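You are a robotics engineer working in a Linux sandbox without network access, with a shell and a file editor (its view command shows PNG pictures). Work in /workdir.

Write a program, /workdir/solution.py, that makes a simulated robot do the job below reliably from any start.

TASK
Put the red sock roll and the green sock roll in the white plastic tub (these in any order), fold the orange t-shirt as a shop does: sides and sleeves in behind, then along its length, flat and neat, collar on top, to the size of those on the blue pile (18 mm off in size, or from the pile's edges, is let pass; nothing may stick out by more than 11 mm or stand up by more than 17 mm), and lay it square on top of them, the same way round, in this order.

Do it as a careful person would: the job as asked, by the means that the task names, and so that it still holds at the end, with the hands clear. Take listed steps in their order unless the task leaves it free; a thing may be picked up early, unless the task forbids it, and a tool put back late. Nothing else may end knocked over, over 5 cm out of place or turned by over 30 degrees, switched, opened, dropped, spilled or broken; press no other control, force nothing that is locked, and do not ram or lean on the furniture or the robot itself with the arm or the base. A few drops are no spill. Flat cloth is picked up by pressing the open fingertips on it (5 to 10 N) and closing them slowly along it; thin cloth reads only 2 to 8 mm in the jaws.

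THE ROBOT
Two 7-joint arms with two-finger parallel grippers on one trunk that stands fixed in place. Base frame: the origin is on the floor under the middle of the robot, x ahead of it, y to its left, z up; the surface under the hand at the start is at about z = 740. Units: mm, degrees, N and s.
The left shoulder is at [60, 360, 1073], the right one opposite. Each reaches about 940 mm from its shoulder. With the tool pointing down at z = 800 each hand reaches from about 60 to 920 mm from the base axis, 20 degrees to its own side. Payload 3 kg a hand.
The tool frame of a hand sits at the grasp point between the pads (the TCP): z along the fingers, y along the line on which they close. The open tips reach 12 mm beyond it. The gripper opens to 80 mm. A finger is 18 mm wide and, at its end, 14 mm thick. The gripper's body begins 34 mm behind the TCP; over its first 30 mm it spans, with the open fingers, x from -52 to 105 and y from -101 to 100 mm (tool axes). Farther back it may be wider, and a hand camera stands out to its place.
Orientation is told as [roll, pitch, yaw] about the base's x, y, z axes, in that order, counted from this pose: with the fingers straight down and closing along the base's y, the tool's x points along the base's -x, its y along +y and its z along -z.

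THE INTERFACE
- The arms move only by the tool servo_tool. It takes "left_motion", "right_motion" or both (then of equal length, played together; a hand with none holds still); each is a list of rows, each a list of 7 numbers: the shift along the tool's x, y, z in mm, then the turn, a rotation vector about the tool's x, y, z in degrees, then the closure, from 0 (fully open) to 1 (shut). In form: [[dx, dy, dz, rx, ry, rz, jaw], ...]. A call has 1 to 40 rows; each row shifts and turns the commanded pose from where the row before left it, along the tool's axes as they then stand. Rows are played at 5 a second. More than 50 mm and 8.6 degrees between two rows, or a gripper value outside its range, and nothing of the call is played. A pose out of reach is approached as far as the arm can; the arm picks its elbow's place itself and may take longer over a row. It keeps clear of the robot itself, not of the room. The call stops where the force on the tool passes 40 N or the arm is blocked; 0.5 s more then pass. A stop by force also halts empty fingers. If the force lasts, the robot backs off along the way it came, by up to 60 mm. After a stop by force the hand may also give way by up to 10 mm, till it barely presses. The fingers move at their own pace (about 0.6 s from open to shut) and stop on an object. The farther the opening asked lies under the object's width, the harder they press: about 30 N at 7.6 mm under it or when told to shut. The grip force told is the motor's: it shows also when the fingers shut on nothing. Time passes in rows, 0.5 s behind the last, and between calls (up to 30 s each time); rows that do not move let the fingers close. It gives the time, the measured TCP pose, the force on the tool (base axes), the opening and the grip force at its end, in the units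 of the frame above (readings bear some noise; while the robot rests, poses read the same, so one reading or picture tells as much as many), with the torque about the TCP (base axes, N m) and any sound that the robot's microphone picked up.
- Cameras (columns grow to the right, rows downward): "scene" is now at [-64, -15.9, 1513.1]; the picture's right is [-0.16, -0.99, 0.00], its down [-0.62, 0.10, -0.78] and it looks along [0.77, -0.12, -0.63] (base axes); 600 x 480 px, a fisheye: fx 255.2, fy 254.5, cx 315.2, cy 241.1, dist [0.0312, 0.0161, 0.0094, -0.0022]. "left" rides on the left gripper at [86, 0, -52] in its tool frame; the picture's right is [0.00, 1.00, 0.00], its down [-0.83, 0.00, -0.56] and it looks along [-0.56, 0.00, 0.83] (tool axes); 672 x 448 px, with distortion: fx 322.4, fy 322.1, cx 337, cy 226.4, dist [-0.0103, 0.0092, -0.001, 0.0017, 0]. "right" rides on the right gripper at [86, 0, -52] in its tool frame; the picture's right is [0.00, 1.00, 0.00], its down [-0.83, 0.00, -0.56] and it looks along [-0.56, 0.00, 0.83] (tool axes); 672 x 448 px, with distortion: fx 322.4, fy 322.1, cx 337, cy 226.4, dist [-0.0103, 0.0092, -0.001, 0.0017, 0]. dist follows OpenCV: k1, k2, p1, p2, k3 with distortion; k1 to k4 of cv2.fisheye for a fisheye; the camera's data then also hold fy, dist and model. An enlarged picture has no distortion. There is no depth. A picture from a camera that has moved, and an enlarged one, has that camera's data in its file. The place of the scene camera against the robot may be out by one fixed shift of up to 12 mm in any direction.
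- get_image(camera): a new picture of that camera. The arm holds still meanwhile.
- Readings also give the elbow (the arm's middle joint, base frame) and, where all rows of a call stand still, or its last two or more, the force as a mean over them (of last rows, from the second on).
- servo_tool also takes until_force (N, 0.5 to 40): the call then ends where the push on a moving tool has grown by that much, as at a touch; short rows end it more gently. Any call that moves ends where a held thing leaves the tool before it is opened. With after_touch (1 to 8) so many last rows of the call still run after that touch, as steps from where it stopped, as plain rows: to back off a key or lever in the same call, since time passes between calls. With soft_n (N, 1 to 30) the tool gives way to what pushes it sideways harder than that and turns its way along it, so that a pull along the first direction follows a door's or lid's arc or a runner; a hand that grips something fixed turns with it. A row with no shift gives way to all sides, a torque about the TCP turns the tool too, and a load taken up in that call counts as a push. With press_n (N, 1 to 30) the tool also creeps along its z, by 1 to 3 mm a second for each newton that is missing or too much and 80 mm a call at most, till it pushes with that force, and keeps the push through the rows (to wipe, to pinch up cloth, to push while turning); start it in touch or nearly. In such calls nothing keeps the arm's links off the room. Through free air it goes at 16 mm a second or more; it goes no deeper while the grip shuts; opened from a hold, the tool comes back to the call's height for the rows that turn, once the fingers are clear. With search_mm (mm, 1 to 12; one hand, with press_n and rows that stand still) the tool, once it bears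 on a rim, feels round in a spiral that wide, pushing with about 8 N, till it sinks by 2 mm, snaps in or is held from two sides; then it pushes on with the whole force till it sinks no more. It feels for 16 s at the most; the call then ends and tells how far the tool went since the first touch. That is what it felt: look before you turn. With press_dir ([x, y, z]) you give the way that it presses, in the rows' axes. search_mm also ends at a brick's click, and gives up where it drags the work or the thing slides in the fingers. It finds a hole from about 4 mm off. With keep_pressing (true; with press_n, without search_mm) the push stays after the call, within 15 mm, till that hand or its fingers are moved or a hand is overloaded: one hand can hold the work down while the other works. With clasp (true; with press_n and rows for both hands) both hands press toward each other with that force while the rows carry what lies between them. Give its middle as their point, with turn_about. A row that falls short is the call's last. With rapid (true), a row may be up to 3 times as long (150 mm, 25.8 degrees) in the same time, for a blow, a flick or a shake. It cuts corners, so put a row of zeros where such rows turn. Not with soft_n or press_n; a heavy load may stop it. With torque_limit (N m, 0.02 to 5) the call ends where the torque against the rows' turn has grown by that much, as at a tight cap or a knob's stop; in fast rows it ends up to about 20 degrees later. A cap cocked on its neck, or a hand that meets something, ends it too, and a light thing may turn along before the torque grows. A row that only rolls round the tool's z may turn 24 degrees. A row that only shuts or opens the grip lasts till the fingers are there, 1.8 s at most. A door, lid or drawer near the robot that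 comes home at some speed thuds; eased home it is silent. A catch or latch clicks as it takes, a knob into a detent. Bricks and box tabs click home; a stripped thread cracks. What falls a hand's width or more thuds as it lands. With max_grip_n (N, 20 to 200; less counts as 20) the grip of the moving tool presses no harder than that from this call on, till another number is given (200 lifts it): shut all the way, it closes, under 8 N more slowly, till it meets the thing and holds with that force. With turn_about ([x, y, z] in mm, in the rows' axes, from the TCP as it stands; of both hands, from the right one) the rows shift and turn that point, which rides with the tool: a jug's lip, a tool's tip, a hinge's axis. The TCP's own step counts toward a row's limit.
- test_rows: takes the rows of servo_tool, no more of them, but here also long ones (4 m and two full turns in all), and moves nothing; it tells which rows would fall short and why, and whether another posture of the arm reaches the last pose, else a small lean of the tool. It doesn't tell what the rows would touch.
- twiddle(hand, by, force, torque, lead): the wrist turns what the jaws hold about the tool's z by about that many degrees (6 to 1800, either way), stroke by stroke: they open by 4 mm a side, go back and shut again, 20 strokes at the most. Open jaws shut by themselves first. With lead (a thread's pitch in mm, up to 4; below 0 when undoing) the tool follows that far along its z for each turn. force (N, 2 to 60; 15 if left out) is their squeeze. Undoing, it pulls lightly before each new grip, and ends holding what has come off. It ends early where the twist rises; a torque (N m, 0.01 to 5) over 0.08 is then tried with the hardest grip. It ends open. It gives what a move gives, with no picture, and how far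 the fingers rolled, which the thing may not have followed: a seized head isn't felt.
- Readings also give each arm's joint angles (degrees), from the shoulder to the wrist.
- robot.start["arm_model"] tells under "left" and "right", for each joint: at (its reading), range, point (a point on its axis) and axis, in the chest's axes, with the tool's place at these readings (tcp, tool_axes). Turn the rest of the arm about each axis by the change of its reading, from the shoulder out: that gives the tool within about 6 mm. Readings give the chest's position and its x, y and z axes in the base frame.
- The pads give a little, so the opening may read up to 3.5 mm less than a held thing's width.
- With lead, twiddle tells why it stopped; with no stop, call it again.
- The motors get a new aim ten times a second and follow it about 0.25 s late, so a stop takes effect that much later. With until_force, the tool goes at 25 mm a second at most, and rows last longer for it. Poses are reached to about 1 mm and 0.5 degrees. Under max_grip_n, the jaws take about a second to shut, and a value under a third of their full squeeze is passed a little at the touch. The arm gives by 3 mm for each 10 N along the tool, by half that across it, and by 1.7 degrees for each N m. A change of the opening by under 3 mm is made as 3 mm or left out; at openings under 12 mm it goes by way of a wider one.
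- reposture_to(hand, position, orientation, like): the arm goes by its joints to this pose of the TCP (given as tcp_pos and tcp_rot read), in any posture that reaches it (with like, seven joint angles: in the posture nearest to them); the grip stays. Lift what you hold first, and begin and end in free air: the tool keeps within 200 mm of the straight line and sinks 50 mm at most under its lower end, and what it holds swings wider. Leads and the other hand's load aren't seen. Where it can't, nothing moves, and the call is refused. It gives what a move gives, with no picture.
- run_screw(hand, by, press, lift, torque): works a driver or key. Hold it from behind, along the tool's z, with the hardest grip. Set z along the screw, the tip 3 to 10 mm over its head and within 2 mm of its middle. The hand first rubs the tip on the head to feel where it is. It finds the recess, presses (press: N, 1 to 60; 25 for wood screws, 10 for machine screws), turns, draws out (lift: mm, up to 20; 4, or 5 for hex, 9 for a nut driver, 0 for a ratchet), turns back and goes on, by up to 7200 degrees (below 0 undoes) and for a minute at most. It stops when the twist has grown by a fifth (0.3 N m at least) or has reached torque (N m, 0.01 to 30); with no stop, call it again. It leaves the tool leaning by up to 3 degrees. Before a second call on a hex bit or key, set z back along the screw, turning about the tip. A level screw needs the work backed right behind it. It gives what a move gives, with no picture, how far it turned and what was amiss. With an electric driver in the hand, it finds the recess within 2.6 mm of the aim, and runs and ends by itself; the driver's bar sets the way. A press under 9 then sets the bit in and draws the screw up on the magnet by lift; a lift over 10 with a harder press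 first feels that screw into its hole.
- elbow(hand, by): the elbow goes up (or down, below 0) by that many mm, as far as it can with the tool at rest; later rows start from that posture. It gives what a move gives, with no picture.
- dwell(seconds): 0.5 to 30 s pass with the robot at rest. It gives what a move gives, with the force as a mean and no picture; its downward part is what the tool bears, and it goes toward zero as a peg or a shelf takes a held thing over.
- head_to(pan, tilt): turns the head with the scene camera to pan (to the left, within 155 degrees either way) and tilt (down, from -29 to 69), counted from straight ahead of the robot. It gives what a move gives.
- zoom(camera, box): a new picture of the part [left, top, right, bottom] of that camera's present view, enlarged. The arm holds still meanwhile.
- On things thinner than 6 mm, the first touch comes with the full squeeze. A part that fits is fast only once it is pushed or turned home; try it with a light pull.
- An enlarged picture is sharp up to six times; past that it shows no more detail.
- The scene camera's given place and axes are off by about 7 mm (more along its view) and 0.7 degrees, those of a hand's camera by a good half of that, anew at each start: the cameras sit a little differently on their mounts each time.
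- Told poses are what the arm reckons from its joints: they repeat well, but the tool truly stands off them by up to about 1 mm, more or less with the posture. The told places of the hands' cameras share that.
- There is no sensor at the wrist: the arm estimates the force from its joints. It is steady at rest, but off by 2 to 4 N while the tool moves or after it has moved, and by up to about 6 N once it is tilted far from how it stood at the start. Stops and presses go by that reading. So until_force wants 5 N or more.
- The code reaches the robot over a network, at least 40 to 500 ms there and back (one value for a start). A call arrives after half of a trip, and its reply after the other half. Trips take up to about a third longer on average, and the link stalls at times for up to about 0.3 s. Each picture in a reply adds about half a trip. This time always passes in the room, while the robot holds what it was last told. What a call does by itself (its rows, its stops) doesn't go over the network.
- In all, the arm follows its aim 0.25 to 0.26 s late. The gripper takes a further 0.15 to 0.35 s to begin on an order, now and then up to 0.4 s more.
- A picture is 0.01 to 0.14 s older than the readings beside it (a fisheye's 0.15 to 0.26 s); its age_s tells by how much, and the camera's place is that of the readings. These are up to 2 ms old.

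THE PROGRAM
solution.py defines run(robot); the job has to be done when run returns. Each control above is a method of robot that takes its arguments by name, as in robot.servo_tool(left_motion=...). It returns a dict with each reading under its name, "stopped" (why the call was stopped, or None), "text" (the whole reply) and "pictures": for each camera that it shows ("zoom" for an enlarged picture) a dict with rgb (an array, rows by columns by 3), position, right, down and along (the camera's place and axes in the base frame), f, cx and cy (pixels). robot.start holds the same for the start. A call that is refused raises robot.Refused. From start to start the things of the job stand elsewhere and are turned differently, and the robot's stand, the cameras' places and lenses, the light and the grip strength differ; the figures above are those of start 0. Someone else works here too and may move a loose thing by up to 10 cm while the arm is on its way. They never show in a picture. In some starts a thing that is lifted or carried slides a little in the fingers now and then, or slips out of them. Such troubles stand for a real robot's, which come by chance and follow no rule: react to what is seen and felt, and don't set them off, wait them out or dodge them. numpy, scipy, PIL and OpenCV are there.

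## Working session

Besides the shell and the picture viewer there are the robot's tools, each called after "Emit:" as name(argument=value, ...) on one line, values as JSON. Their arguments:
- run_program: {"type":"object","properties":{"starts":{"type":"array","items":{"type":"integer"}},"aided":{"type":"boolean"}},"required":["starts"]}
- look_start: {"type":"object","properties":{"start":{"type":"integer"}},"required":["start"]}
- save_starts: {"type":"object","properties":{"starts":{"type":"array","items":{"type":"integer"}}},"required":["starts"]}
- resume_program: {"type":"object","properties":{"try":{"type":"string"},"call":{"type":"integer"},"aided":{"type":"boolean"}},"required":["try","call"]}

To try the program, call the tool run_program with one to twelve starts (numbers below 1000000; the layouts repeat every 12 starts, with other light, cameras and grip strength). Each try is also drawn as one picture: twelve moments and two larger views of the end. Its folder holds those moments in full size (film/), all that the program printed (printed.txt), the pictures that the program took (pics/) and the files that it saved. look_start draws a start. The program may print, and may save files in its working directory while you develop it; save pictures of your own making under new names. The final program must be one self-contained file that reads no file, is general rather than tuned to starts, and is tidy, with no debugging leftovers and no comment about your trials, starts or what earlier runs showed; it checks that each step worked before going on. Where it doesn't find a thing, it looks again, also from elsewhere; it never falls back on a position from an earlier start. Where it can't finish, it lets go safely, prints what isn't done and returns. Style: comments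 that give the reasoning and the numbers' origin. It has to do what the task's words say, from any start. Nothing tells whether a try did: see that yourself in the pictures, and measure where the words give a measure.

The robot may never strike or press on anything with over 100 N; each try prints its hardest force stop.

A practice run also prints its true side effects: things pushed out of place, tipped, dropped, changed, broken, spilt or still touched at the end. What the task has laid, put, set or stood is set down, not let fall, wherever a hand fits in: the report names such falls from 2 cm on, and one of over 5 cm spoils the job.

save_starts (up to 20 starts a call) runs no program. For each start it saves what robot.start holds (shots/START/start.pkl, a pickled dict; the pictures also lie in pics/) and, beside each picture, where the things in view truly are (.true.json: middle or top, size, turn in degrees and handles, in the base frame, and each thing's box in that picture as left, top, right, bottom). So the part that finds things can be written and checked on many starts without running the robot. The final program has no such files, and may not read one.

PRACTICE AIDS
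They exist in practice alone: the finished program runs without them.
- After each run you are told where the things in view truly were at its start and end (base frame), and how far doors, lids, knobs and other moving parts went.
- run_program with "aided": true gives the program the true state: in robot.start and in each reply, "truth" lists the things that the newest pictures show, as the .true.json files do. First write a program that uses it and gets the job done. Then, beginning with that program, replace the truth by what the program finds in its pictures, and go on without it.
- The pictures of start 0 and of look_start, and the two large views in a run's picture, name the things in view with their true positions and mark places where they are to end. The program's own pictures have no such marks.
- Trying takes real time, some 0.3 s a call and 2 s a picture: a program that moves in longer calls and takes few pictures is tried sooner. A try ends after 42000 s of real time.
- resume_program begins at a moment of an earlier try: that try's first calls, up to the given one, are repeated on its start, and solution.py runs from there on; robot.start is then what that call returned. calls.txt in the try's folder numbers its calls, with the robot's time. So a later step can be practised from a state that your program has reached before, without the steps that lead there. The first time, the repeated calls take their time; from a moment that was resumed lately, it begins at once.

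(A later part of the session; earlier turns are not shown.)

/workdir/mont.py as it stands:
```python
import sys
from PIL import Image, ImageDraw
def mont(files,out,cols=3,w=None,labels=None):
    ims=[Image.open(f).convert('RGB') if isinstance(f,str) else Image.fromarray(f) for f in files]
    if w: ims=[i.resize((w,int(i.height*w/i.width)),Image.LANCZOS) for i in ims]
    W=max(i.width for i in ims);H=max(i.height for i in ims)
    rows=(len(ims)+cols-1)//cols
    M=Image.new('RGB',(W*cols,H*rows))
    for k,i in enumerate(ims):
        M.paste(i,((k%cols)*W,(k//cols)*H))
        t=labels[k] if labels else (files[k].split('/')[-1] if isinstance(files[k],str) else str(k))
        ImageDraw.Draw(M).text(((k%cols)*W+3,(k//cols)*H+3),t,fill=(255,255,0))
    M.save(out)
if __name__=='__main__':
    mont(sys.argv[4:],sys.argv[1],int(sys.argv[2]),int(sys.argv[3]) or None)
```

```bash
cd /workdir; sed -n '58,125p' runs/009_start4/log.txt | cut -c1-260; cd runs/009_start4/pics; python3 ../../../mont.py /workdir/view/a.png 3 520 069_zoom.png 090_zoom.png 092_zoom.png 093_left.png 096_zoom.png 099_zoom.png 102_zoom.png 106_right.png 111_left.png
```

```text
  #57 servo t=109.7(+2.3) w=1039 8r  L[ 672  272 1116][0 6 0] w79.6 F[-1 -1 -1] 
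  #58 get_i t=109.7(+0.0) w=1042 left TRUTH [[711, -100, 753], [710, 28, 758], [634, -160, 746], [746, -99, 741], [615, -49, 747]] top 801 open 0.24
heap done [720.  271.4] -11.181755065917969 311.9918518066406
  #59 servo t=112.2(+2.5) w=1050 7r  L[537 308 866][  0   0 -11] w79.6 F[ 0 -1  0] 
  #60 servo t=113.9(+1.7) w=1056 5r  L[537 308 790][  0   0 -12] w79.6 F[1 0 0] 
  #61 servo t=118.0(+4.1) w=1072 17r  L[866 272 791][ 0 -7  0] w79.6 F[ 2  1 -1] 
  #62 servo t=121.2(+3.2) w=1082 9r  L[ 668  272 1115][  0 -14   0] w79.6 F[ 0  1 -1] 
  #63 get_i t=121.2(+0.0) w=1085 left TRUTH [[711, -100, 753], [710, 28, 758], [634, -160, 746], [746, -99, 741], [615, -49, 747]] top 801 open 0.24
basket [1036.  255.] 0.0
  #64 servo t=123.0(+1.8) w=1089 3r  L[ 672  250 1116][ 0 10  0] w79.6 F[ 0  0 -1] 
  #65 get_i t=123.0(+0.0) w=1091 left TRUTH [[711, -100, 753], [710, 28, 758], [634, -160, 746], [746, -99, 741], [615, -49, 747]] top 801 open 0.24
edge 429.0 lane 132.5
  #66 servo t=126.1(+3.1) w=1100 10r  R[ 672 -120 1115][ 0 10  0] w80.0 F[-1  0 -1] 
  #67 get_i t=126.1(+0.0) w=1102 right TRUTH [[711, -100, 753], [710, 28, 758], [634, -160, 746], [746, -99, 741], [615, -49, 747]] top 801 open 0.24
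  #68 servo t=130.2(+4.1) w=1125 15r  R[ 630 -145  761][ 0  0 85] w46.4 F[0 1 1] 
  #69 servo t=133.9(+3.7) w=1262 5r press_n R[ 630 -143  754][ 0  0 85] w4.0 F[0 1 5] 
  #70 servo t=140.4(+6.5) w=1458 25r  L[ 498  539 1042][0 0 0] w79.6 F[ 0  0 -1] R[ 716  123 1336][-16 -40  61] w4.0 F[-1  1 -3] 
  #71 zoom t=140.4(+0.0) w=1466 scene TRUTH [[644, 141, 799], [694, 155, 973], [715, 116, 1320], [788, 120, 849], [690, 122, 1096]] top 1349 open 0.08
  #72 servo t=144.6(+4.2) w=1599 16r  L[ 673  142 1116][ 0 10  0] w79.6 F[ 1  0 -1] R[ 567 -299  902][ 0  0 55] w4.0 F[1 2 0] 
  #73 zoom t=144.6(+0.0) w=1612 scene TRUTH [[627, 122, 742], [627, -37, 753], [559, -312, 892], [729, -6, 741], [601, -191, 742]] top 907 open 0.32
  #74 get_i t=144.6(+0.0) w=1628 left TRUTH [[627, 122, 742], [627, -37, 753], [559, -311, 892], [729, -6, 741], [601, -191, 742]] top 907 open 0.32
  #75 servo t=149.4(+4.8) w=1838 17r  L[621 102 761][   0    0 -103] w45.2 F[1 1 0] 
  #76 zoom t=149.4(+0.0) w=1851 scene TRUTH [[627, 123, 742], [627, -37, 753], [559, -312, 892], [729, -6, 741], [601, -191, 742]] top 907 open 0.32
  #77 servo t=153.0(+3.6) w=2025 5r press_n L[622 101 754][   0    0 -103] w4.8 F[1 0 6] 
  #78 servo t=155.9(+2.9) w=2184 11r  L[ 743  263 1168][  0   0 -85] w4.8 F[ 0  1 -2] R[ 741 -186 1172][ 0  0 85] w3.6 F[ 0  1 -2] 
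  #79 zoom t=155.9(+0.0) w=2195 scene TRUTH [[743, 280, 1165], [730, 145, 1069], [740, -201, 1164], [797, 161, 826], [728, -86, 922]] top 1178 open 0.21
  #80 servo t=158.4(+2.5) w=2292 8r until_force L[ 740  300 1171][  0   0 -85] w4.8 F[ 1  0 -1] R[ 740 -220 1173][ 0  0 85] w3.6 F[0 1 0] 
  #81 zoom t=158.4(+0.0) w=2301 scene TRUTH [[740, 317, 1169], [740, 150, 1108], [739, -236, 1164], [755, 165, 843], [725, -94, 932]] top 1182 open 0.17
  #82 servo t=164.2(+5.8) w=2522 21r  L[576 250 791][  0   0 -85] w4.8 F[-1  2  0] R[ 575 -171  867][ 0  0 85] w48.0 F[ 0  2 -2] 
  #83 servo t=167.3(+3.1) w=2622 11r  R[ 672  -27 1114][ 0 10  0] w79.6 F[-2  0 -1] 
  #84 get_i t=167.3(+0.0) w=2630 right TRUTH [[576, 267, 789], [505, 223, 686], [519, 158, 300], [511, 179, 527], [568, 243, 406]] top 801 open 0.07
sleeve [ 430.3 -113.5] 318.1923259016095 6.0 mirrored [ 365.8 -490.1] 24.731101976956182 6.0
  #85 servo t=171.8(+4.5) w=2720 15r  L[ 498  540 1043][0 0 0] w79.6 F[2 1 1] 
  #86 servo t=173.0(+1.2) w=2723 2r  R[ 672 -121 1115][ 0 10  0] w79.6 F[-1  1  0] 
  #87 get_i t=173.0(+0.0) w=2725 right TRUTH [[364, 258, 2], [411, 233, 34], [523, 157, 1], [484, 98, 1], [604, 216, 2]] top 95 open 0.20
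  #88 servo t=176.0(+3.0) w=2732 10r  L[ 673  152 1114][ 0 10  0] w79.6 F[-2  0 -2] R[ 500 -540 1043][0 0 0] w79.6 F[0 2 0] 
  #89 get_i t=176.0(+0.0) w=2734 left TRUTH [[364, 258, 2], [411, 233, 34], [523, 157, 1], [484, 98, 1], [604, 216, 2]] top 95 open 0.20
  #90 servo t=178.0(+2.0) w=2739 5r  R[ 673 -400 1113][ 0 10  0] w79.6 F[-1  1  0] 
  #91 get_i t=178.0(+0.0) w=2741 right TRUTH [[364, 258, 2], [411, 233, 34], [523, 157, 1], [484, 98, 1], [604, 216, 2]] top 95 open 0.20
  #92 servo t=180.9(+2.9) w=2748 6r  L[ 673  399 1116][ 0 10  0] w79.6 F[0 0 0] 
  #93 get_i t=180.9(+0.0) w=2750 left TRUTH [[364, 258, 2], [411, 233, 34], [523, 157, 1], [484, 98, 1], [604, 216, 2]] top 95 open 0.20
opening the shirt: the shirt is not on the table
  #94 servo t=183.0(+2.1) w=2754 1r  L[ 673  400 1115][ 0 10  0] w79.6 F[1 0 0] R[ 673 -400 1112][ 0 10  0] w79.6 F[0 0 0] 
  #95 servo t=185.5(+2.5) w=2761 5r  L[ 501  540 1042][0 0 0] w79.6 F[ 0  3 -1] R[ 501 -540 1042][0 0 0] w79.6 F[0 0 0] 
  #96 servo t=188.2(+2.7) w=2769 10r  R[ 670 -118 1113][ 0 10  0] w79.6 F[1 0 0] 
  #97 get_i t=188.2(+0.0) w=2771 right TRUTH [[364, 258, 2], [411, 233, 34], [523, 157, 1], [484, 98, 1], [604, 216, 2]] top 95 open 0.20
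  #98 servo t=191.9(+3.7) w=2781 10r  L[ 673  150 1115][ 0 10  0] w79.6 F[ 1 -1 -1] R[ 502 -540 1042][0 0 0] w79.6 F[0 0 0] 
  #99 get_i t=191.9(+0.0) w=2783 left TRUTH [[364, 258, 2], [411, 233, 34], [523, 157, 1], [484, 98, 1], [604, 216, 2]] top 95 open 0.20
  #100 servo t=194.8(+2.9) w=2790 5r  R[ 671 -402 1115][ 0 10  0] w79.6 F[1 1 0] 
  #101 get_i t=194.8(+0.0) w=2792 right TRUTH [[364, 258, 2], [411, 233, 34], [523, 157, 1], [484, 98, 1], [604, 216, 2]] top 95 open 0.20
  #102 servo t=197.8(+3.0) w=2799 6r  L[ 672  400 1115][ 0 10  0] w79.6 F[ 2  1 -1] 
  #103 get_i t=197.8(+0.0) w=2801 left TRUTH [[364, 258, 2], [411, 233, 34], [523, 157, 1], [484, 98, 1], [604, 216, 2]] top 95 open 0.20
opening the shirt: the shirt is not on the table
  #104 servo t=199.7(+1.9) w=2806 1r  L[ 671  401 1115][ 0 10  0] w79.6 F[ 2  1 -1] R[ 671 -401 1114][ 0 10  0] w79.6 F[-1  0  1] 
  #105 servo t=201.7(+2.0) w=2811 5r  L[ 500  540 1042][0 0 0] w79.6 F[0 0 0] R[ 499 -540 1043][0 0 0] w79.6 F[0 2 0] 
  #106 servo t=204.4(+2.7) w=2818 10r  R[ 673 -120 1116][ 0 10  0] w79.6 F[-2  0  0] 
  #107 get_i t=204.4(+0.0) w=2819 right TRUTH [[364, 258, 2], [411, 233, 34], [523, 157, 1], [484, 98, 1], [604, 216, 2]] top 95 open 0.20
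  #108 servo t=208.1(+3.7) w=2828 10r  L[ 670  151 1116][ 0 10  0] w79.6 F[1 0 0] R[ 501 -539 1040][0 0 0] w79.6 F[ 0  1 -1] 
  #109 get_i t=208.1(+0.0) w=2830 left TRUTH [[364, 258, 2], [411, 233, 34], [523, 157, 1], [484, 98, 1], [604, 216, 2]] top 95 open 0.20
  #110 servo t=210.9(+2.8) w=2837 5r  R[ 672 -402 1115][ 0 10  0] w79.6 F[ 1 -1 -1] 
  #111 get_i t=210.9(+0.0) w=2839 right TRUTH [[364, 258, 2], [411, 233, 34], [523, 157, 1], [484, 98, 1], [604, 216, 2]] top 95 open 0.20
  #112 servo t=213.8(+2.9) w=2845 6r  L[ 672  398 1115][ 0 10  0] w79.6 F[ 1 -1  0] 
  #113 get_i t=213.8(+0.0) w=2847 left TRUTH [[364, 258, 2], [411, 233, 34], [523, 157, 1], [484, 98, 1], [604, 216, 2]] top 95 open 0.20
opening the shirt: the shirt is not on the table
  #114 servo t=215.8(+2.0) w=2851 1r  L[ 672  399 1114][ 0 10  0] w79.6 F[ 1 -1  0] R[ 673 -401 1116][ 0 10  0] w79.6 F[ 0  0 -1] 
  #115 servo t=218.2(+2.4) w=2858 5r  L[ 499  539 1042][0 0 0] w79.6 F[-1  2 -1] R[ 500 -541 1041][0 0 0] w79.6 F[-2  2 -1] 
  #116 servo t=220.9(+2.7) w=2865 10r  R[ 673 -121 1114][ 0 10  0] w79.6 F[-2  0  0] 
  #117 get_i t=220.9(+0.0) w=2867 right TRUTH [[364, 258, 2], [411, 233, 34], [523, 157, 1], [484, 98, 1], [604, 216, 2]] top 95 open 0.20
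```

View /workdir/view/a.png

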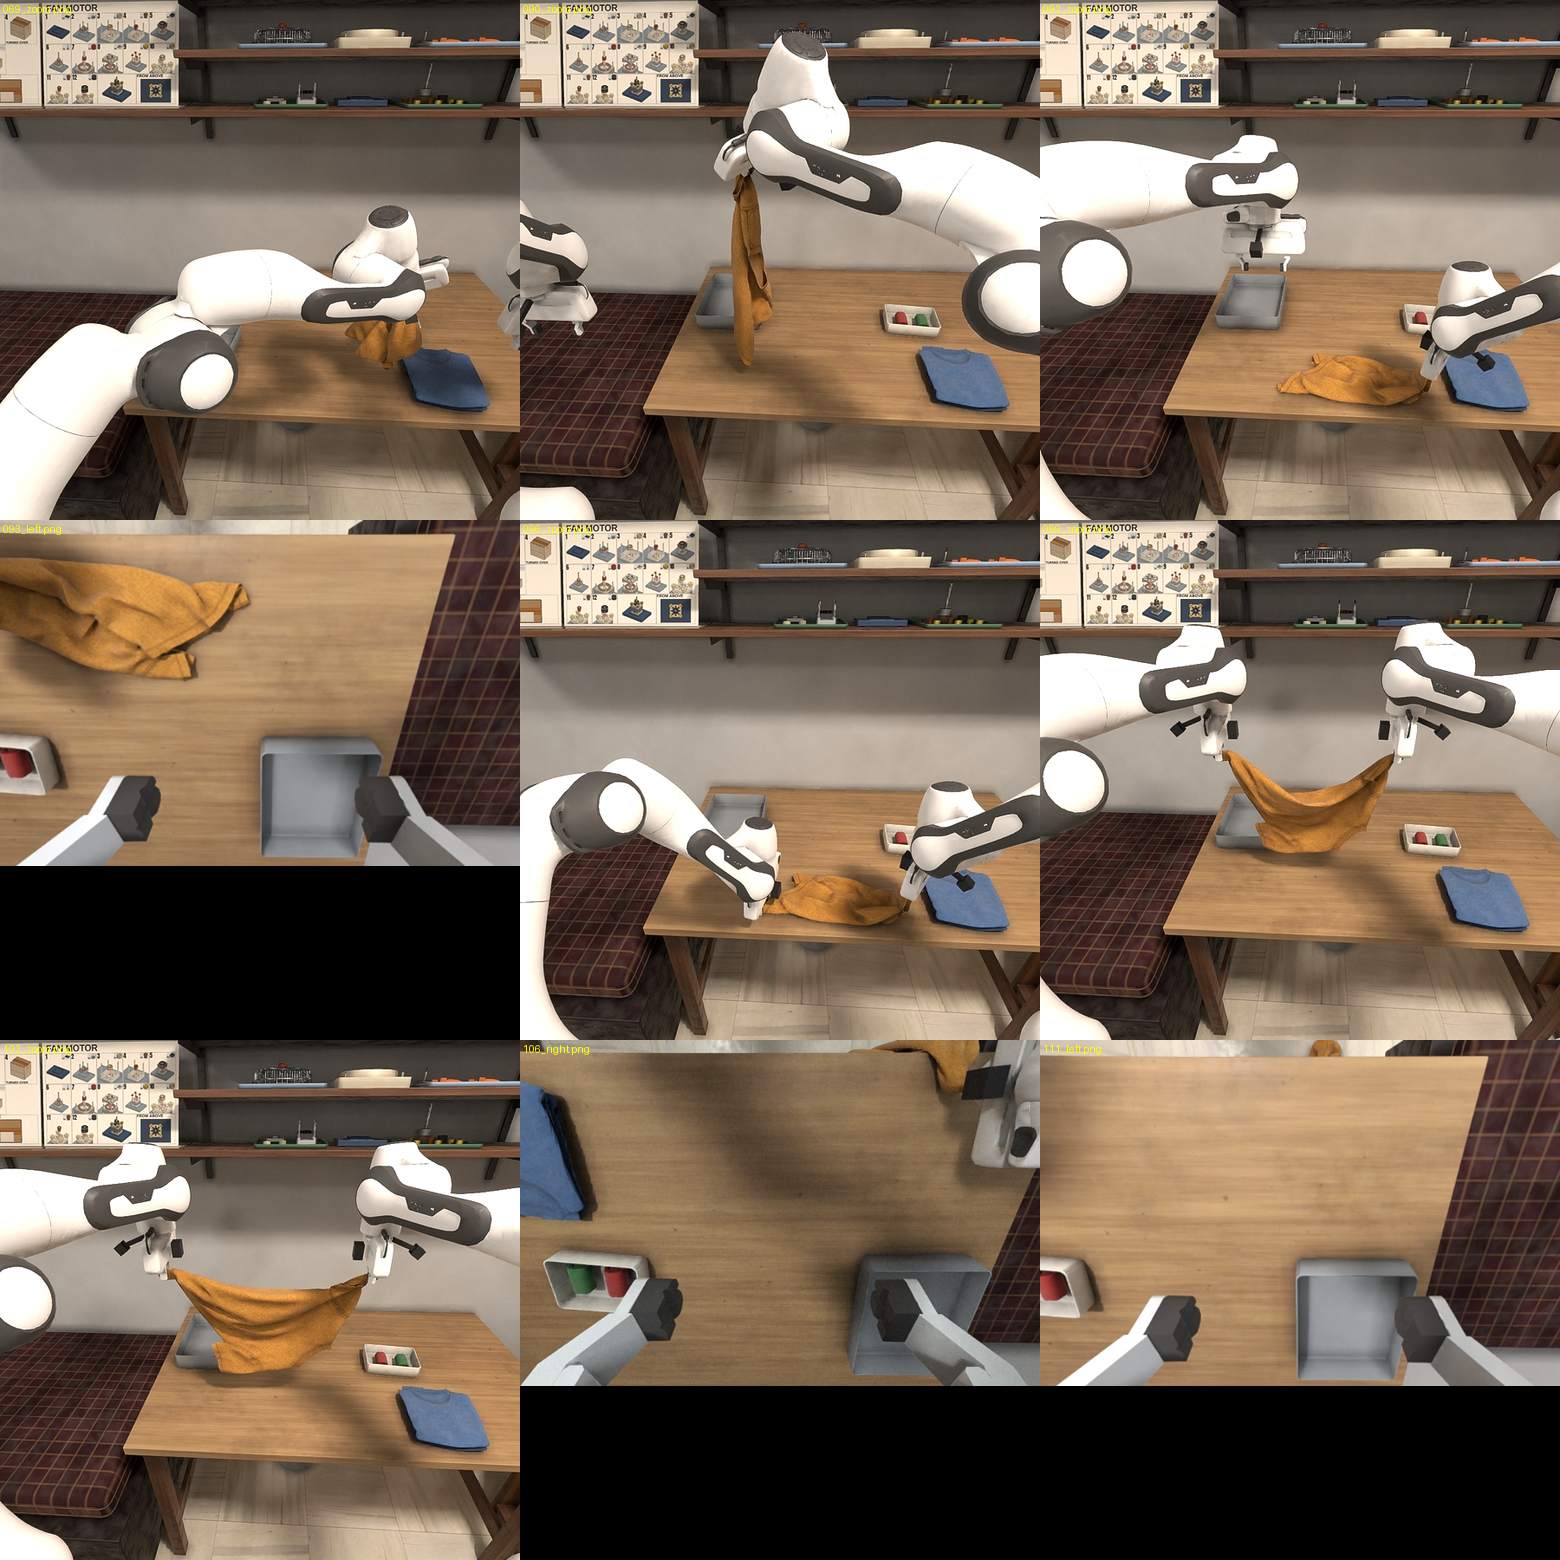

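```bash
cd /workdir; which gcc g++ cc clang tcc rustc go as ld; nproc; free -g | head -2; python3 -c "import numba" ; python3 -V; pip list 2>/dev/null | head -40; for s in 0 1 2 4 5 6 8 9; do echo "== $s"; grep -n "force\b.*N\|stopped\|Stopped\|STOP" runs/009_start$s/log.txt | grep -v "until_force L" | cut -c1-330 | head -4; done
```

```text
2
               total        used        free      shared  buff/cache   available
Mem:               3           0           3           0           0           3
Python 3.13.15
== 0
== 1
63:  #61 servo t=123.7(+2.6) w=1277 16r  L[720 331 791][ 0  0 -3] w79.6 F[ 0  0 -3] stops so far: 1, the hardest at 40 N stopped in row 10 (left hand): the force on the tool passed its limit at 40 N (the readings are from after the stop); the commanded pose is now the measured one
== 2
63:  #61 servo t=120.2(+4.2) w=1069 18r  L[856 238 791][-1 -6  0] w80.0 F[0 1 0] stops so far: 1, the hardest at 40 N stopped in row 18 (left hand): the force on the tool passed its limit at 40 N (the readings are from after the stop); the commanded pose is now the measured one
== 4
== 5
81:  #77 servo t=145.8(+2.6) w=2053 5r press_n L[662 123 752][  0   0 -98] w4.1 F[-1  1  2] stops so far: 1, the hardest at 40 N stopped in row 5 (left hand): the force on the tool passed its limit at 40 N (the readings are from after the stop); the commanded pose is now the measured one
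== 6
99:  #94 servo t=214.0(+3.0) w=3096 6r  R[ 674 -611 1115][ 0 10  0] w80.0 F[-2  5  2] stops so far: 1, the hardest at 92 N stopped in row 6 (right hand): the force on the tool passed its limit at 92 N (the readings are from after the stop); the commanded pose is now the measured one
100:opening the shirt: a move was cut short: stopped in row 6 (right hand): the force on the tool passed its limit at 92 N (the readings are from after the stop); the commanded pose is now the measured one
109:  #103 servo t=231.7(+2.7) w=3132 6r  R[ 671 -612 1116][ 0 10  0] w80.0 F[0 4 2] stops so far: 2, the hardest at 92 N stopped in row 6 (right hand): the force on the tool passed its limit at 83 N (the readings are from after the stop); the commanded pose is now the measured one
110:opening the shirt: a move was cut short: stopped in row 6 (right hand): the force on the tool passed its limit at 83 N (the readings are from after the stop); the commanded pose is now the measured one
== 8
73:  #71 servo t=134.7(+3.8) w=1262 17r  L[846 398 790][ 0 -2  0] w80.0 F[-2  0 -2] stops so far: 1, the hardest at 40 N stopped in row 16 (left hand): the force on the tool passed its limit at 40 N (the readings are from after the stop); the commanded pose is now the measured one
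== 9which: no gcc in (/usr/local/sbin:/usr/local/bin:/usr/sbin:/usr/bin:/sbin:/bin)
which: no g++ in (/usr/local/sbin:/usr/local/bin:/usr/sbin:/usr/bin:/sbin:/bin)
which: no cc in (/usr/local/sbin:/usr/local/bin:/usr/sbin:/usr/bin:/sbin:/bin)
which: no clang in (/usr/local/sbin:/usr/local/bin:/usr/sbin:/usr/bin:/sbin:/bin)
which: no tcc in (/usr/local/sbin:/usr/local/bin:/usr/sbin:/usr/bin:/sbin:/bin)
which: no rustc in (/usr/local/sbin:/usr/local/bin:/usr/sbin:/usr/bin:/sbin:/bin)
which: no go in (/usr/local/sbin:/usr/local/bin:/usr/sbin:/usr/bin:/sbin:/bin)
which: no as in (/usr/local/sbin:/usr/local/bin:/usr/sbin:/usr/bin:/sbin:/bin)
which: no ld in (/usr/local/sbin:/usr/local/bin:/usr/sbin:/usr/bin:/sbin:/bin)
Traceback (most recent call last):
  File "<string>", line 1, in <module>
    import numba
ModuleNotFoundError: No module named 'numba'
```

```bash
cd /workdir; for s in 0 1 2 4 5 6 8 9; do echo "== $s"; grep -A8 "8r until_force L" runs/009_start$s/log.txt | grep "TRUTH\|sleeve" | cut -c1-200 | head -3;  done
```

```text
== 0
== 1
== 2
== 4
  #81 zoom t=158.4(+0.0) w=2301 scene TRUTH [[740, 317, 1169], [740, 150, 1108], [739, -236, 1164], [755, 165, 843], [725, -94, 932]] top 1182 open 0.17
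  #84 get_i t=167.3(+0.0) w=2630 right TRUTH [[576, 267, 789], [505, 223, 686], [519, 158, 300], [511, 179, 527], [568, 243, 406]] top 801 open 0.07
sleeve [ 430.3 -113.5] 318.1923259016095 6.0 mirrored [ 365.8 -490.1] 24.731101976956182 6.0
== 5
  #99 zoom t=196.0(+0.0) w=3363 scene TRUTH [[731, 71, 921], [739, 289, 1160], [768, -18, 964], [748, -206, 976], [728, -104, 1164]] top 1178 open 0.14
  #101 zoom t=200.1(+0.0) w=3425 scene TRUTH [[735, 345, 847], [739, 293, 1160], [694, 318, 780], [767, 214, 747], [814, 319, 742]] top 1171 open 0.14
  #103 zoom t=205.8(+0.0) w=3512 scene TRUTH [[721, -66, 1016], [713, -80, 1321], [680, -63, 954], [660, -140, 785], [789, -31, 859]] top 1338 open 0.12
== 6
== 8
== 9
```

```bash
cd /workdir; for s in 0 1 2 5 6 8 9; do echo "== $s"; awk '/^edge/{f=1} f{print} /^sleeve/{if(f) exit}' runs/009_start$s/log.txt | grep "TRUTH\|sleeve\|until\|opening" | sed 's/t=[0-9.]*([+0-9.]*) w=[0-9]*//' | cut -c1-170 | tail -n +3;  done
```

```text
== 0
  #73 zoom  scene TRUTH [[689, 180, 799], [744, 173, 974], [715, 118, 1318], [811, 198, 853], [721, 105, 1097]] top 1350 open 0.09
  #75 zoom  scene TRUTH [[667, 107, 743], [667, -60, 765], [563, -314, 891], [757, 43, 743], [643, -188, 746]] top 908 open 0.32
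  #76 get_i  left TRUTH [[667, 107, 743], [667, -60, 765], [563, -314, 891], [757, 43, 743], [643, -188, 746]] top 908 open 0.32
  #78 zoom  scene TRUTH [[667, 106, 744], [667, -60, 765], [563, -314, 891], [757, 43, 743], [643, -188, 745]] top 908 open 0.32
  #81 zoom  scene TRUTH [[739, 279, 1163], [676, 91, 896], [740, -200, 1162], [754, 148, 805], [709, -99, 924]] top 1179 open 0.21
  #82 servo  9r until_force L[ 739  301 1172][  0   0 -85] w3.6 F[ 0  1 -2] R[ 740 -219 1172][ 0  0 85] w3.9 F[ 1 -1  1] 
  #83 zoom  scene TRUTH [[737, 320, 1167], [709, 86, 922], [740, -236, 1162], [744, 156, 825], [716, -104, 933]] top 1179 open 0.18
  #86 get_i  right TRUTH [[571, 269, 787], [569, 259, 518], [519, 145, 267], [521, 258, 449], [492, 302, 341]] top 796 open 0.09
sleeve [  70.7 -384.4] 180.6519301885053 6.0 mirrored [  -1.3 -104.5] -138.07128379685116 6.0
== 1
  #73 zoom  scene TRUTH [[635, 161, 799], [695, 159, 971], [711, 121, 1315], [786, 156, 847], [721, 84, 1100]] top 1344 open 0.09
  #75 zoom  scene TRUTH [[615, 127, 742], [635, -41, 756], [562, -314, 890], [751, 37, 741], [637, -158, 742]] top 908 open 0.30
  #76 get_i  left TRUTH [[615, 127, 742], [635, -41, 756], [563, -314, 891], [751, 37, 741], [637, -158, 742]] top 909 open 0.30
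  #78 zoom  scene TRUTH [[615, 127, 742], [635, -41, 756], [562, -314, 891], [751, 37, 741], [637, -158, 742]] top 909 open 0.30
  #81 zoom  scene TRUTH [[737, 289, 1161], [728, 151, 1059], [738, -204, 1162], [747, 159, 809], [725, -97, 919]] top 1186 open 0.20
  #82 servo  7r until_force L[ 740  300 1172][  0   0 -85] w3.4 F[-1 -2 -2] R[ 740 -220 1172][ 0  0 85] w3.6 F[ 0  0 -1] stops so far: 1, the hardest at 40 N
  #83 zoom  scene TRUTH [[738, 320, 1164], [743, 138, 1063], [739, -237, 1162], [745, 157, 826], [725, -103, 929]] top 1190 open 0.18
  #86 get_i  right TRUTH [[571, 268, 784], [498, 248, 625], [539, 136, 281], [526, 239, 454], [468, 278, 350]] top 810 open 0.08
sleeve [348.4  53.5] 104.68415649452872 5.235184513605558 mirrored [473.9 437. ] -145.61006928684964 6.0
== 2
  #73 zoom  scene TRUTH [[672, 139, 742], [667, -14, 760], [558, -317, 893], [747, 23, 742], [627, -170, 742]] top 909 open 0.32
  #74 get_i  left TRUTH [[672, 139, 742], [667, -14, 760], [558, -317, 893], [747, 23, 742], [627, -170, 742]] top 909 open 0.32
  #76 zoom  scene TRUTH [[672, 139, 742], [667, -14, 760], [558, -317, 893], [747, 23, 742], [627, -170, 742]] top 909 open 0.32
  #79 zoom  scene TRUTH [[739, 296, 1169], [736, 121, 953], [740, -219, 1163], [736, 157, 822], [722, -106, 926]] top 1179 open 0.18
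  #80 servo  5r until_force L[ 740  300 1172][  0   0 -85] w6.2 F[2 0 1] R[ 740 -220 1172][ 0  0 85] w4.0 F[ 1  1 -2] stops so far: 1, the hardest at 40 N
  #81 zoom  scene TRUTH [[739, 318, 1172], [742, 114, 965], [739, -240, 1162], [747, 160, 833], [730, -106, 930]] top 1180 open 0.15
  #84 get_i  right TRUTH [[574, 269, 790], [534, 256, 543], [503, 152, 293], [527, 226, 457], [492, 221, 355]] top 799 open 0.09
sleeve [192.9  73.8] 376.9348253621157 6.0 mirrored [491.6 414.2] -155.83352935884457 6.0
== 5
  #73 zoom  scene TRUTH [[667, 143, 744], [630, -17, 762], [564, -310, 901], [731, -18, 741], [603, -186, 742]] top 907 open 0.31
  #74 get_i  left TRUTH [[667, 143, 744], [630, -17, 762], [564, -310, 901], [731, -18, 741], [603, -186, 742]] top 907 open 0.31
  #76 zoom  scene TRUTH [[667, 143, 743], [630, -17, 762], [564, -310, 901], [731, -18, 741], [603, -186, 742]] top 907 open 0.31
opening the shirt: a pinch caught no cloth
  #79 zoom  scene TRUTH [[667, 142, 744], [629, -17, 762], [564, -310, 901], [731, -18, 741], [603, -186, 742]] top 907 open 0.31
  #81 zoom  scene TRUTH [[667, 142, 744], [629, -17, 762], [564, -309, 901], [731, -18, 741], [603, -186, 742]] top 907 open 0.31
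  #85 get_i  right TRUTH [[667, 142, 744], [628, -17, 761], [678, -78, 805], [731, -18, 741], [622, -139, 786]] top 822 open 0.21
  #89 zoom  scene TRUTH [[781, 216, 994], [755, 228, 962], [830, 123, 1109], [737, 144, 1154], [710, 179, 1294]] top 1353 open 0.10
  #91 zoom  scene TRUTH [[654, -58, 742], [644, 0, 742], [685, -248, 746], [582, -245, 741], [581, -239, 839]] top 906 open 0.23
  #92 get_i  left TRUTH [[654, -58, 742], [644, 0, 742], [685, -248, 746], [582, -245, 741], [581, -239, 839]] top 906 open 0.23
  #94 zoom  scene TRUTH [[654, -58, 742], [642, 1, 742], [685, -248, 746], [582, -245, 741], [582, -240, 839]] top 906 open 0.23
  #97 zoom  scene TRUTH [[771, 88, 876], [737, 226, 1157], [819, -36, 922], [749, -127, 973], [725, -60, 1122]] top 1178 open 0.18
  #98 servo  18r until_force L[ 740  277 1172][  0   0 -85] w3.4 F[ 1 -6  0] R[ 740 -197 1171][ 0  0 85] w6.8 F[ 1  7 -2] stops so far: 1, the hardest at 40 N stopped in 
  #99 zoom  scene TRUTH [[731, 71, 921], [739, 289, 1160], [768, -18, 964], [748, -206, 976], [728, -104, 1164]] top 1178 open 0.14
  #101 zoom  scene TRUTH [[735, 345, 847], [739, 293, 1160], [694, 318, 780], [767, 214, 747], [814, 319, 742]] top 1171 open 0.14
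  #103 zoom  scene TRUTH [[721, -66, 1016], [713, -80, 1321], [680, -63, 954], [660, -140, 785], [789, -31, 859]] top 1338 open 0.12
  #105 zoom  scene TRUTH [[611, 222, 742], [564, 351, 892], [631, 107, 741], [706, -142, 744], [727, 82, 742]] top 903 open 0.40
  #106 get_i  right TRUTH [[611, 222, 742], [564, 351, 892], [631, 107, 741], [706, -142, 744], [727, 82, 742]] top 903 open 0.40
  #108 zoom  scene TRUTH [[611, 222, 742], [564, 351, 892], [631, 107, 741], [707, -143, 743], [727, 82, 742]] top 903 open 0.40
  #111 zoom  scene TRUTH [[721, 90, 901], [737, 309, 1160], [744, 155, 810], [740, -231, 1163], [747, -107, 916]] top 1172 open 0.21
  #112 servo  2r until_force L[ 740  298 1172][  0   0 -85] w3.1 F[0 0 0] R[ 741 -220 1173][ 0  0 85] w4.8 F[-1  0 -2] stops so far: 1, the hardest at 40 N
  #113 zoom  scene TRUTH [[722, 85, 908], [739, 311, 1161], [740, 150, 815], [740, -238, 1168], [749, -111, 922]] top 1176 open 0.20
  #116 get_i  right TRUTH [[645, 83, 748], [572, 262, 781], [770, 148, 747], [559, -189, 764], [661, -114, 744]] top 792 open 0.50
sleeve [ 671.4 -124.8] 136.45214726250597 1.2867681060272913 mirrored [763.8 198.9] -168.19224330222826 4.565376931965987
== 6
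  #73 zoom  scene TRUTH [[704, 137, 799], [724, 161, 971], [712, 116, 1327], [772, 182, 857], [748, 79, 1110]] top 1353 open 0.08
  #75 zoom  scene TRUTH [[682, 87, 742], [648, -29, 757], [564, -311, 902], [743, 50, 741], [670, -183, 786]] top 913 open 0.29
  #76 get_i  left TRUTH [[682, 87, 742], [648, -29, 757], [564, -311, 902], [743, 50, 741], [670, -183, 786]] top 913 open 0.29
  #78 zoom  scene TRUTH [[682, 87, 743], [648, -29, 757], [564, -311, 902], [743, 50, 741], [670, -183, 786]] top 913 open 0.29
  #81 zoom  scene TRUTH [[740, 272, 1162], [675, 96, 896], [740, -189, 1172], [756, 274, 1134], [757, 25, 1005]] top 1183 open 0.25
  #82 servo  10r until_force L[ 740  301 1171][  0   0 -85] w4.8 F[ 0 -2  0] R[ 739 -219 1171][ 0  0 85] w3.5 F[-2  0  1] 
  #83 zoom  scene TRUTH [[740, 320, 1163], [724, 87, 917], [739, -232, 1172], [758, 307, 1119], [758, 27, 1053]] top 1183 open 0.16
  #86 get_i  right TRUTH [[573, 268, 783], [458, 309, 526], [467, 133, 323], [605, 265, 758], [565, 243, 553]] top 792 open 0.10
sleeve [371.1  90.2] 101.96557273527455 5.51729311564794 mirrored [353.2 360.3] -117.61685357985058 5.866339481793917
== 8
  #83 zoom  scene TRUTH [[691, 129, 991], [682, 111, 823], [751, 142, 831], [724, 138, 1330], [701, 94, 1068]] top 1342 open 0.10
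  #85 zoom  scene TRUTH [[615, -87, 742], [662, 9, 742], [715, 49, 743], [577, -292, 889], [646, -161, 742]] top 899 open 0.28
  #86 get_i  left TRUTH [[615, -87, 742], [662, 9, 742], [715, 49, 743], [577, -293, 888], [646, -161, 742]] top 899 open 0.28
  #88 zoom  scene TRUTH [[615, -87, 742], [662, 9, 742], [715, 49, 741], [577, -292, 889], [646, -161, 742]] top 900 open 0.28
  #91 zoom  scene TRUTH [[747, -97, 800], [726, 235, 831], [732, 247, 1147], [741, -163, 1159], [737, 49, 1001]] top 1174 open 0.20
  #92 servo  10r until_force L[ 740  300 1172][  0   0 -85] w5.3 F[-1 -2 -3] R[ 740 -220 1172][ 0  0 85] w3.4 F[0 2 0] stops so far: 1, the hardest at 40 N
  #93 zoom  scene TRUTH [[722, -97, 830], [732, 229, 845], [734, 294, 1151], [740, -209, 1159], [747, 50, 1058]] top 1178 open 0.14
  #96 get_i  right TRUTH [[479, 163, 383], [474, 178, 627], [568, 247, 772], [506, 175, 329], [540, 255, 584]] top 799 open 0.08
sleeve [447.9  -3.4] 134.77750275279303 5.532112182046358 mirrored [487.2 379.6] -148.3839852785454 5.790299563453748
== 9
  #73 zoom  scene TRUTH [[652, 199, 792], [735, 142, 965], [714, 123, 1316], [788, 164, 841], [688, 130, 1093]] top 1344 open 0.10
  #75 zoom  scene TRUTH [[638, 125, 744], [651, -46, 748], [562, -311, 889], [732, 13, 741], [602, -177, 742]] top 907 open 0.30
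  #76 get_i  left TRUTH [[638, 125, 744], [651, -46, 748], [562, -311, 889], [732, 13, 741], [602, -177, 742]] top 907 open 0.30
  #78 zoom  scene TRUTH [[637, 126, 743], [651, -46, 748], [562, -311, 889], [732, 13, 741], [602, -177, 742]] top 907 open 0.30
  #81 zoom  scene TRUTH [[741, 286, 1157], [755, 134, 989], [739, -199, 1162], [726, 164, 810], [701, -90, 924]] top 1179 open 0.21
  #82 servo  7r until_force L[ 740  299 1172][  0   0 -85] w4.3 F[0 0 1] R[ 740 -220 1172][ 0  0 85] w4.7 F[0 2 0] 
  #83 zoom  scene TRUTH [[740, 319, 1159], [762, 130, 1012], [739, -234, 1163], [736, 158, 827], [715, -102, 931]] top 1180 open 0.18
  #86 get_i  right TRUTH [[573, 268, 778], [530, 200, 612], [549, 201, 299], [509, 176, 504], [550, 201, 382]] top 797 open 0.08
sleeve [498.6  -1.3] 151.87039353282663 5.715866828194032 mirrored [480.7 388.8] -146.66643537584508 5.734944643882605
```

```bash
cd /workdir; sed -n '92,100p' runs/009_start6/log.txt | cut -c1-250; sed -n '59,66p' runs/009_start1/log.txt | cut -c1-200;  sed -n '59,66p' runs/009_start2/log.txt | cut -c1-200; sed -n '69,76p' runs/009_start8/log.txt | cut -c1-200; sed -n '74,84p' runs/009_start5/log.txt | cut -c1-200; cat runs/009_start1/printed.txt | head -30
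```

```text
  #87 servo t=203.9(+5.3) w=3070 15r  L[ 498  540 1042][0 0 0] w77.5 F[0 0 0] 
  #88 servo t=205.2(+1.3) w=3072 2r  R[ 672 -120 1115][ 0 10  0] w80.0 F[0 1 1] 
  #89 get_i t=205.2(+0.0) w=3075 right TRUTH [[619, 298, 2], [497, 345, 2], [469, 121, 1], [625, 124, 14], [589, 200, 2]] top 88 open 0.21
  #90 servo t=208.6(+3.4) w=3082 10r  L[ 672  149 1114][ 0 10  0] w77.5 F[-1  1  0] R[ 499 -540 1045][0 0 0] w80.0 F[0 1 0] 
  #91 get_i t=208.6(+0.0) w=3083 left TRUTH [[619, 298, 2], [497, 345, 2], [469, 121, 1], [625, 124, 14], [589, 200, 2]] top 88 open 0.21
  #92 servo t=211.0(+2.4) w=3088 5r  R[ 673 -400 1113][ 0 10  0] w80.0 F[0 0 2] 
  #93 get_i t=211.0(+0.0) w=3090 right TRUTH [[619, 298, 2], [497, 345, 2], [469, 121, 1], [625, 124, 14], [589, 200, 2]] top 88 open 0.21
  #94 servo t=214.0(+3.0) w=3096 6r  R[ 674 -611 1115][ 0 10  0] w80.0 F[-2  5  2] stops so far: 1, the hardest at 92 N stopped in row 6 (right hand): the force on the tool passed its limit at 92 N (the readings are from after the stop); the commande
opening the shirt: a move was cut short: stopped in row 6 (right hand): the force on the tool passed its limit at 92 N (the readings are from after the stop); the commanded pose is now the measured one
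  #58 get_i t=116.9(+0.0) w=1255 left TRUTH [[697, -33, 742], [709, 102, 773], [652, -75, 747], [744, -44, 741], [634, 24, 743]] top 812 open 0.22
heap done [738.8 325.5] -4.398712158203125 308.20928955078125
  #59 servo t=119.4(+2.5) w=1262 6r  L[555 342 866][ 0  0 -5] w79.6 F[ 0  0 -1] 
  #60 servo t=121.1(+1.7) w=1267 5r  L[554 340 789][ 0  0 -4] w79.6 F[-1  0  0] 
  #61 servo t=123.7(+2.6) w=1277 16r  L[720 331 791][ 0  0 -3] w79.6 F[ 0  0 -3] stops so far: 1, the hardest at 40 N stopped in row 10 (left hand): the force on the tool passed its limit at 40 N (the
  #62 servo t=126.1(+2.4) w=1283 8r  L[ 667  326 1114][  0 -14   0] w79.6 F[ 1  1 -2] stops so far: 1, the hardest at 40 N
  #63 get_i t=126.1(+0.0) w=1285 left TRUTH [[697, -33, 742], [709, 102, 773], [652, -75, 747], [744, -44, 741], [634, 24, 743]] top 812 open 0.22
basket [881.6 321.6] -2.6223983764648438
  #58 get_i t=111.6(+0.0) w=1038 left TRUTH [[708, -149, 742], [702, -24, 772], [617, -210, 746], [755, -173, 741], [631, -91, 759]] top 812 open 0.22
heap done [708.3 198.3] 2.2457425594329834 309.5279541015625
  #59 servo t=114.2(+2.6) w=1046 7r  L[522 192 868][0 0 2] w80.0 F[1 1 2] 
  #60 servo t=116.0(+1.8) w=1051 5r  L[523 192 790][0 0 2] w80.0 F[2 0 1] 
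  #61 servo t=120.2(+4.2) w=1069 18r  L[856 238 791][-1 -6  0] w80.0 F[0 1 0] stops so far: 1, the hardest at 40 N stopped in row 18 (left hand): the force on the tool passed its limit at 40 N (the re
  #62 servo t=122.8(+2.6) w=1079 9r  L[ 666  242 1114][  0 -14   0] w80.0 F[2 0 1] stops so far: 1, the hardest at 40 N
  #63 get_i t=122.8(+0.0) w=1081 left TRUTH [[708, -149, 742], [702, -24, 772], [617, -210, 746], [755, -173, 741], [631, -91, 759]] top 812 open 0.22
basket [1019.5  219.7] -0.30803680419921875
  #68 get_i t=127.2(+0.0) w=1238 left TRUTH [[699, 34, 743], [706, 176, 766], [644, 4, 749], [726, 14, 741], [639, 102, 750]] top 817 open 0.22
heap done [734.5 400. ] 2.935673475265503 309.172607421875
  #69 servo t=129.4(+2.2) w=1244 6r  L[549 390 868][0 0 3] w80.0 F[-1  0 -3] 
  #70 servo t=130.9(+1.5) w=1249 5r  L[549 390 790][0 0 3] w80.0 F[-2  0 -1] 
  #71 servo t=134.7(+3.8) w=1262 17r  L[846 398 790][ 0 -2  0] w80.0 F[-2  0 -2] stops so far: 1, the hardest at 40 N stopped in row 16 (left hand): the force on the tool passed its limit at 40 N (the
  #72 servo t=137.2(+2.5) w=1271 9r  L[ 666  401 1114][  0 -14   0] w80.0 F[-2  0 -2] stops so far: 1, the hardest at 40 N
  #73 get_i t=137.2(+0.0) w=1272 left TRUTH [[699, 34, 743], [706, 176, 766], [644, 4, 749], [726, 14, 741], [639, 102, 750]] top 817 open 0.22
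basket [1007.5  405.8] 0.0
  #70 servo t=134.7(+5.2) w=1556 23r  L[ 498  539 1042][0 0 0] w79.9 F[ 1  0 -1] R[ 714  128 1335][-16 -40  61] w4.8 F[-2  0 -4] 
  #71 zoom t=134.7(+0.0) w=1562 scene TRUTH [[679, 215, 804], [721, 194, 978], [710, 121, 1326], [785, 146, 861], [690, 121, 1112]] top 1350 open 0.08
  #72 servo t=139.0(+4.3) w=1748 16r  L[ 672  140 1114][ 0 10  0] w79.9 F[0 0 0] R[ 570 -301  901][ 0  0 55] w4.8 F[0 1 0] 
  #73 zoom t=139.0(+0.0) w=1753 scene TRUTH [[667, 143, 744], [630, -17, 762], [564, -310, 901], [731, -18, 741], [603, -186, 742]] top 907 open 0.31
  #74 get_i t=139.0(+0.0) w=1760 left TRUTH [[667, 143, 744], [630, -17, 762], [564, -310, 901], [731, -18, 741], [603, -186, 742]] top 907 open 0.31
  #75 servo t=143.2(+4.2) w=1924 16r  L[662 124 761][  0   0 -98] w45.9 F[0 0 0] 
  #76 zoom t=143.2(+0.0) w=1930 scene TRUTH [[667, 143, 743], [630, -17, 762], [564, -310, 901], [731, -18, 741], [603, -186, 742]] top 907 open 0.31
  #77 servo t=145.8(+2.6) w=2053 5r press_n L[662 123 752][  0   0 -98] w4.1 F[-1  1  2] stops so far: 1, the hardest at 40 N stopped in row 5 (left hand): the force on the tool passed its limit at 40
opening the shirt: a pinch caught no cloth
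  #78 servo t=147.4(+1.6) w=2131 1r  L[662 123 752][  0   0 -98] w79.9 F[1 1 0] stops so far: 1, the hardest at 40 N
  #79 zoom t=147.4(+0.0) w=2137 scene TRUTH [[667, 142, 744], [629, -17, 762], [564, -310, 901], [731, -18, 741], [603, -186, 742]] top 907 open 0.31
```

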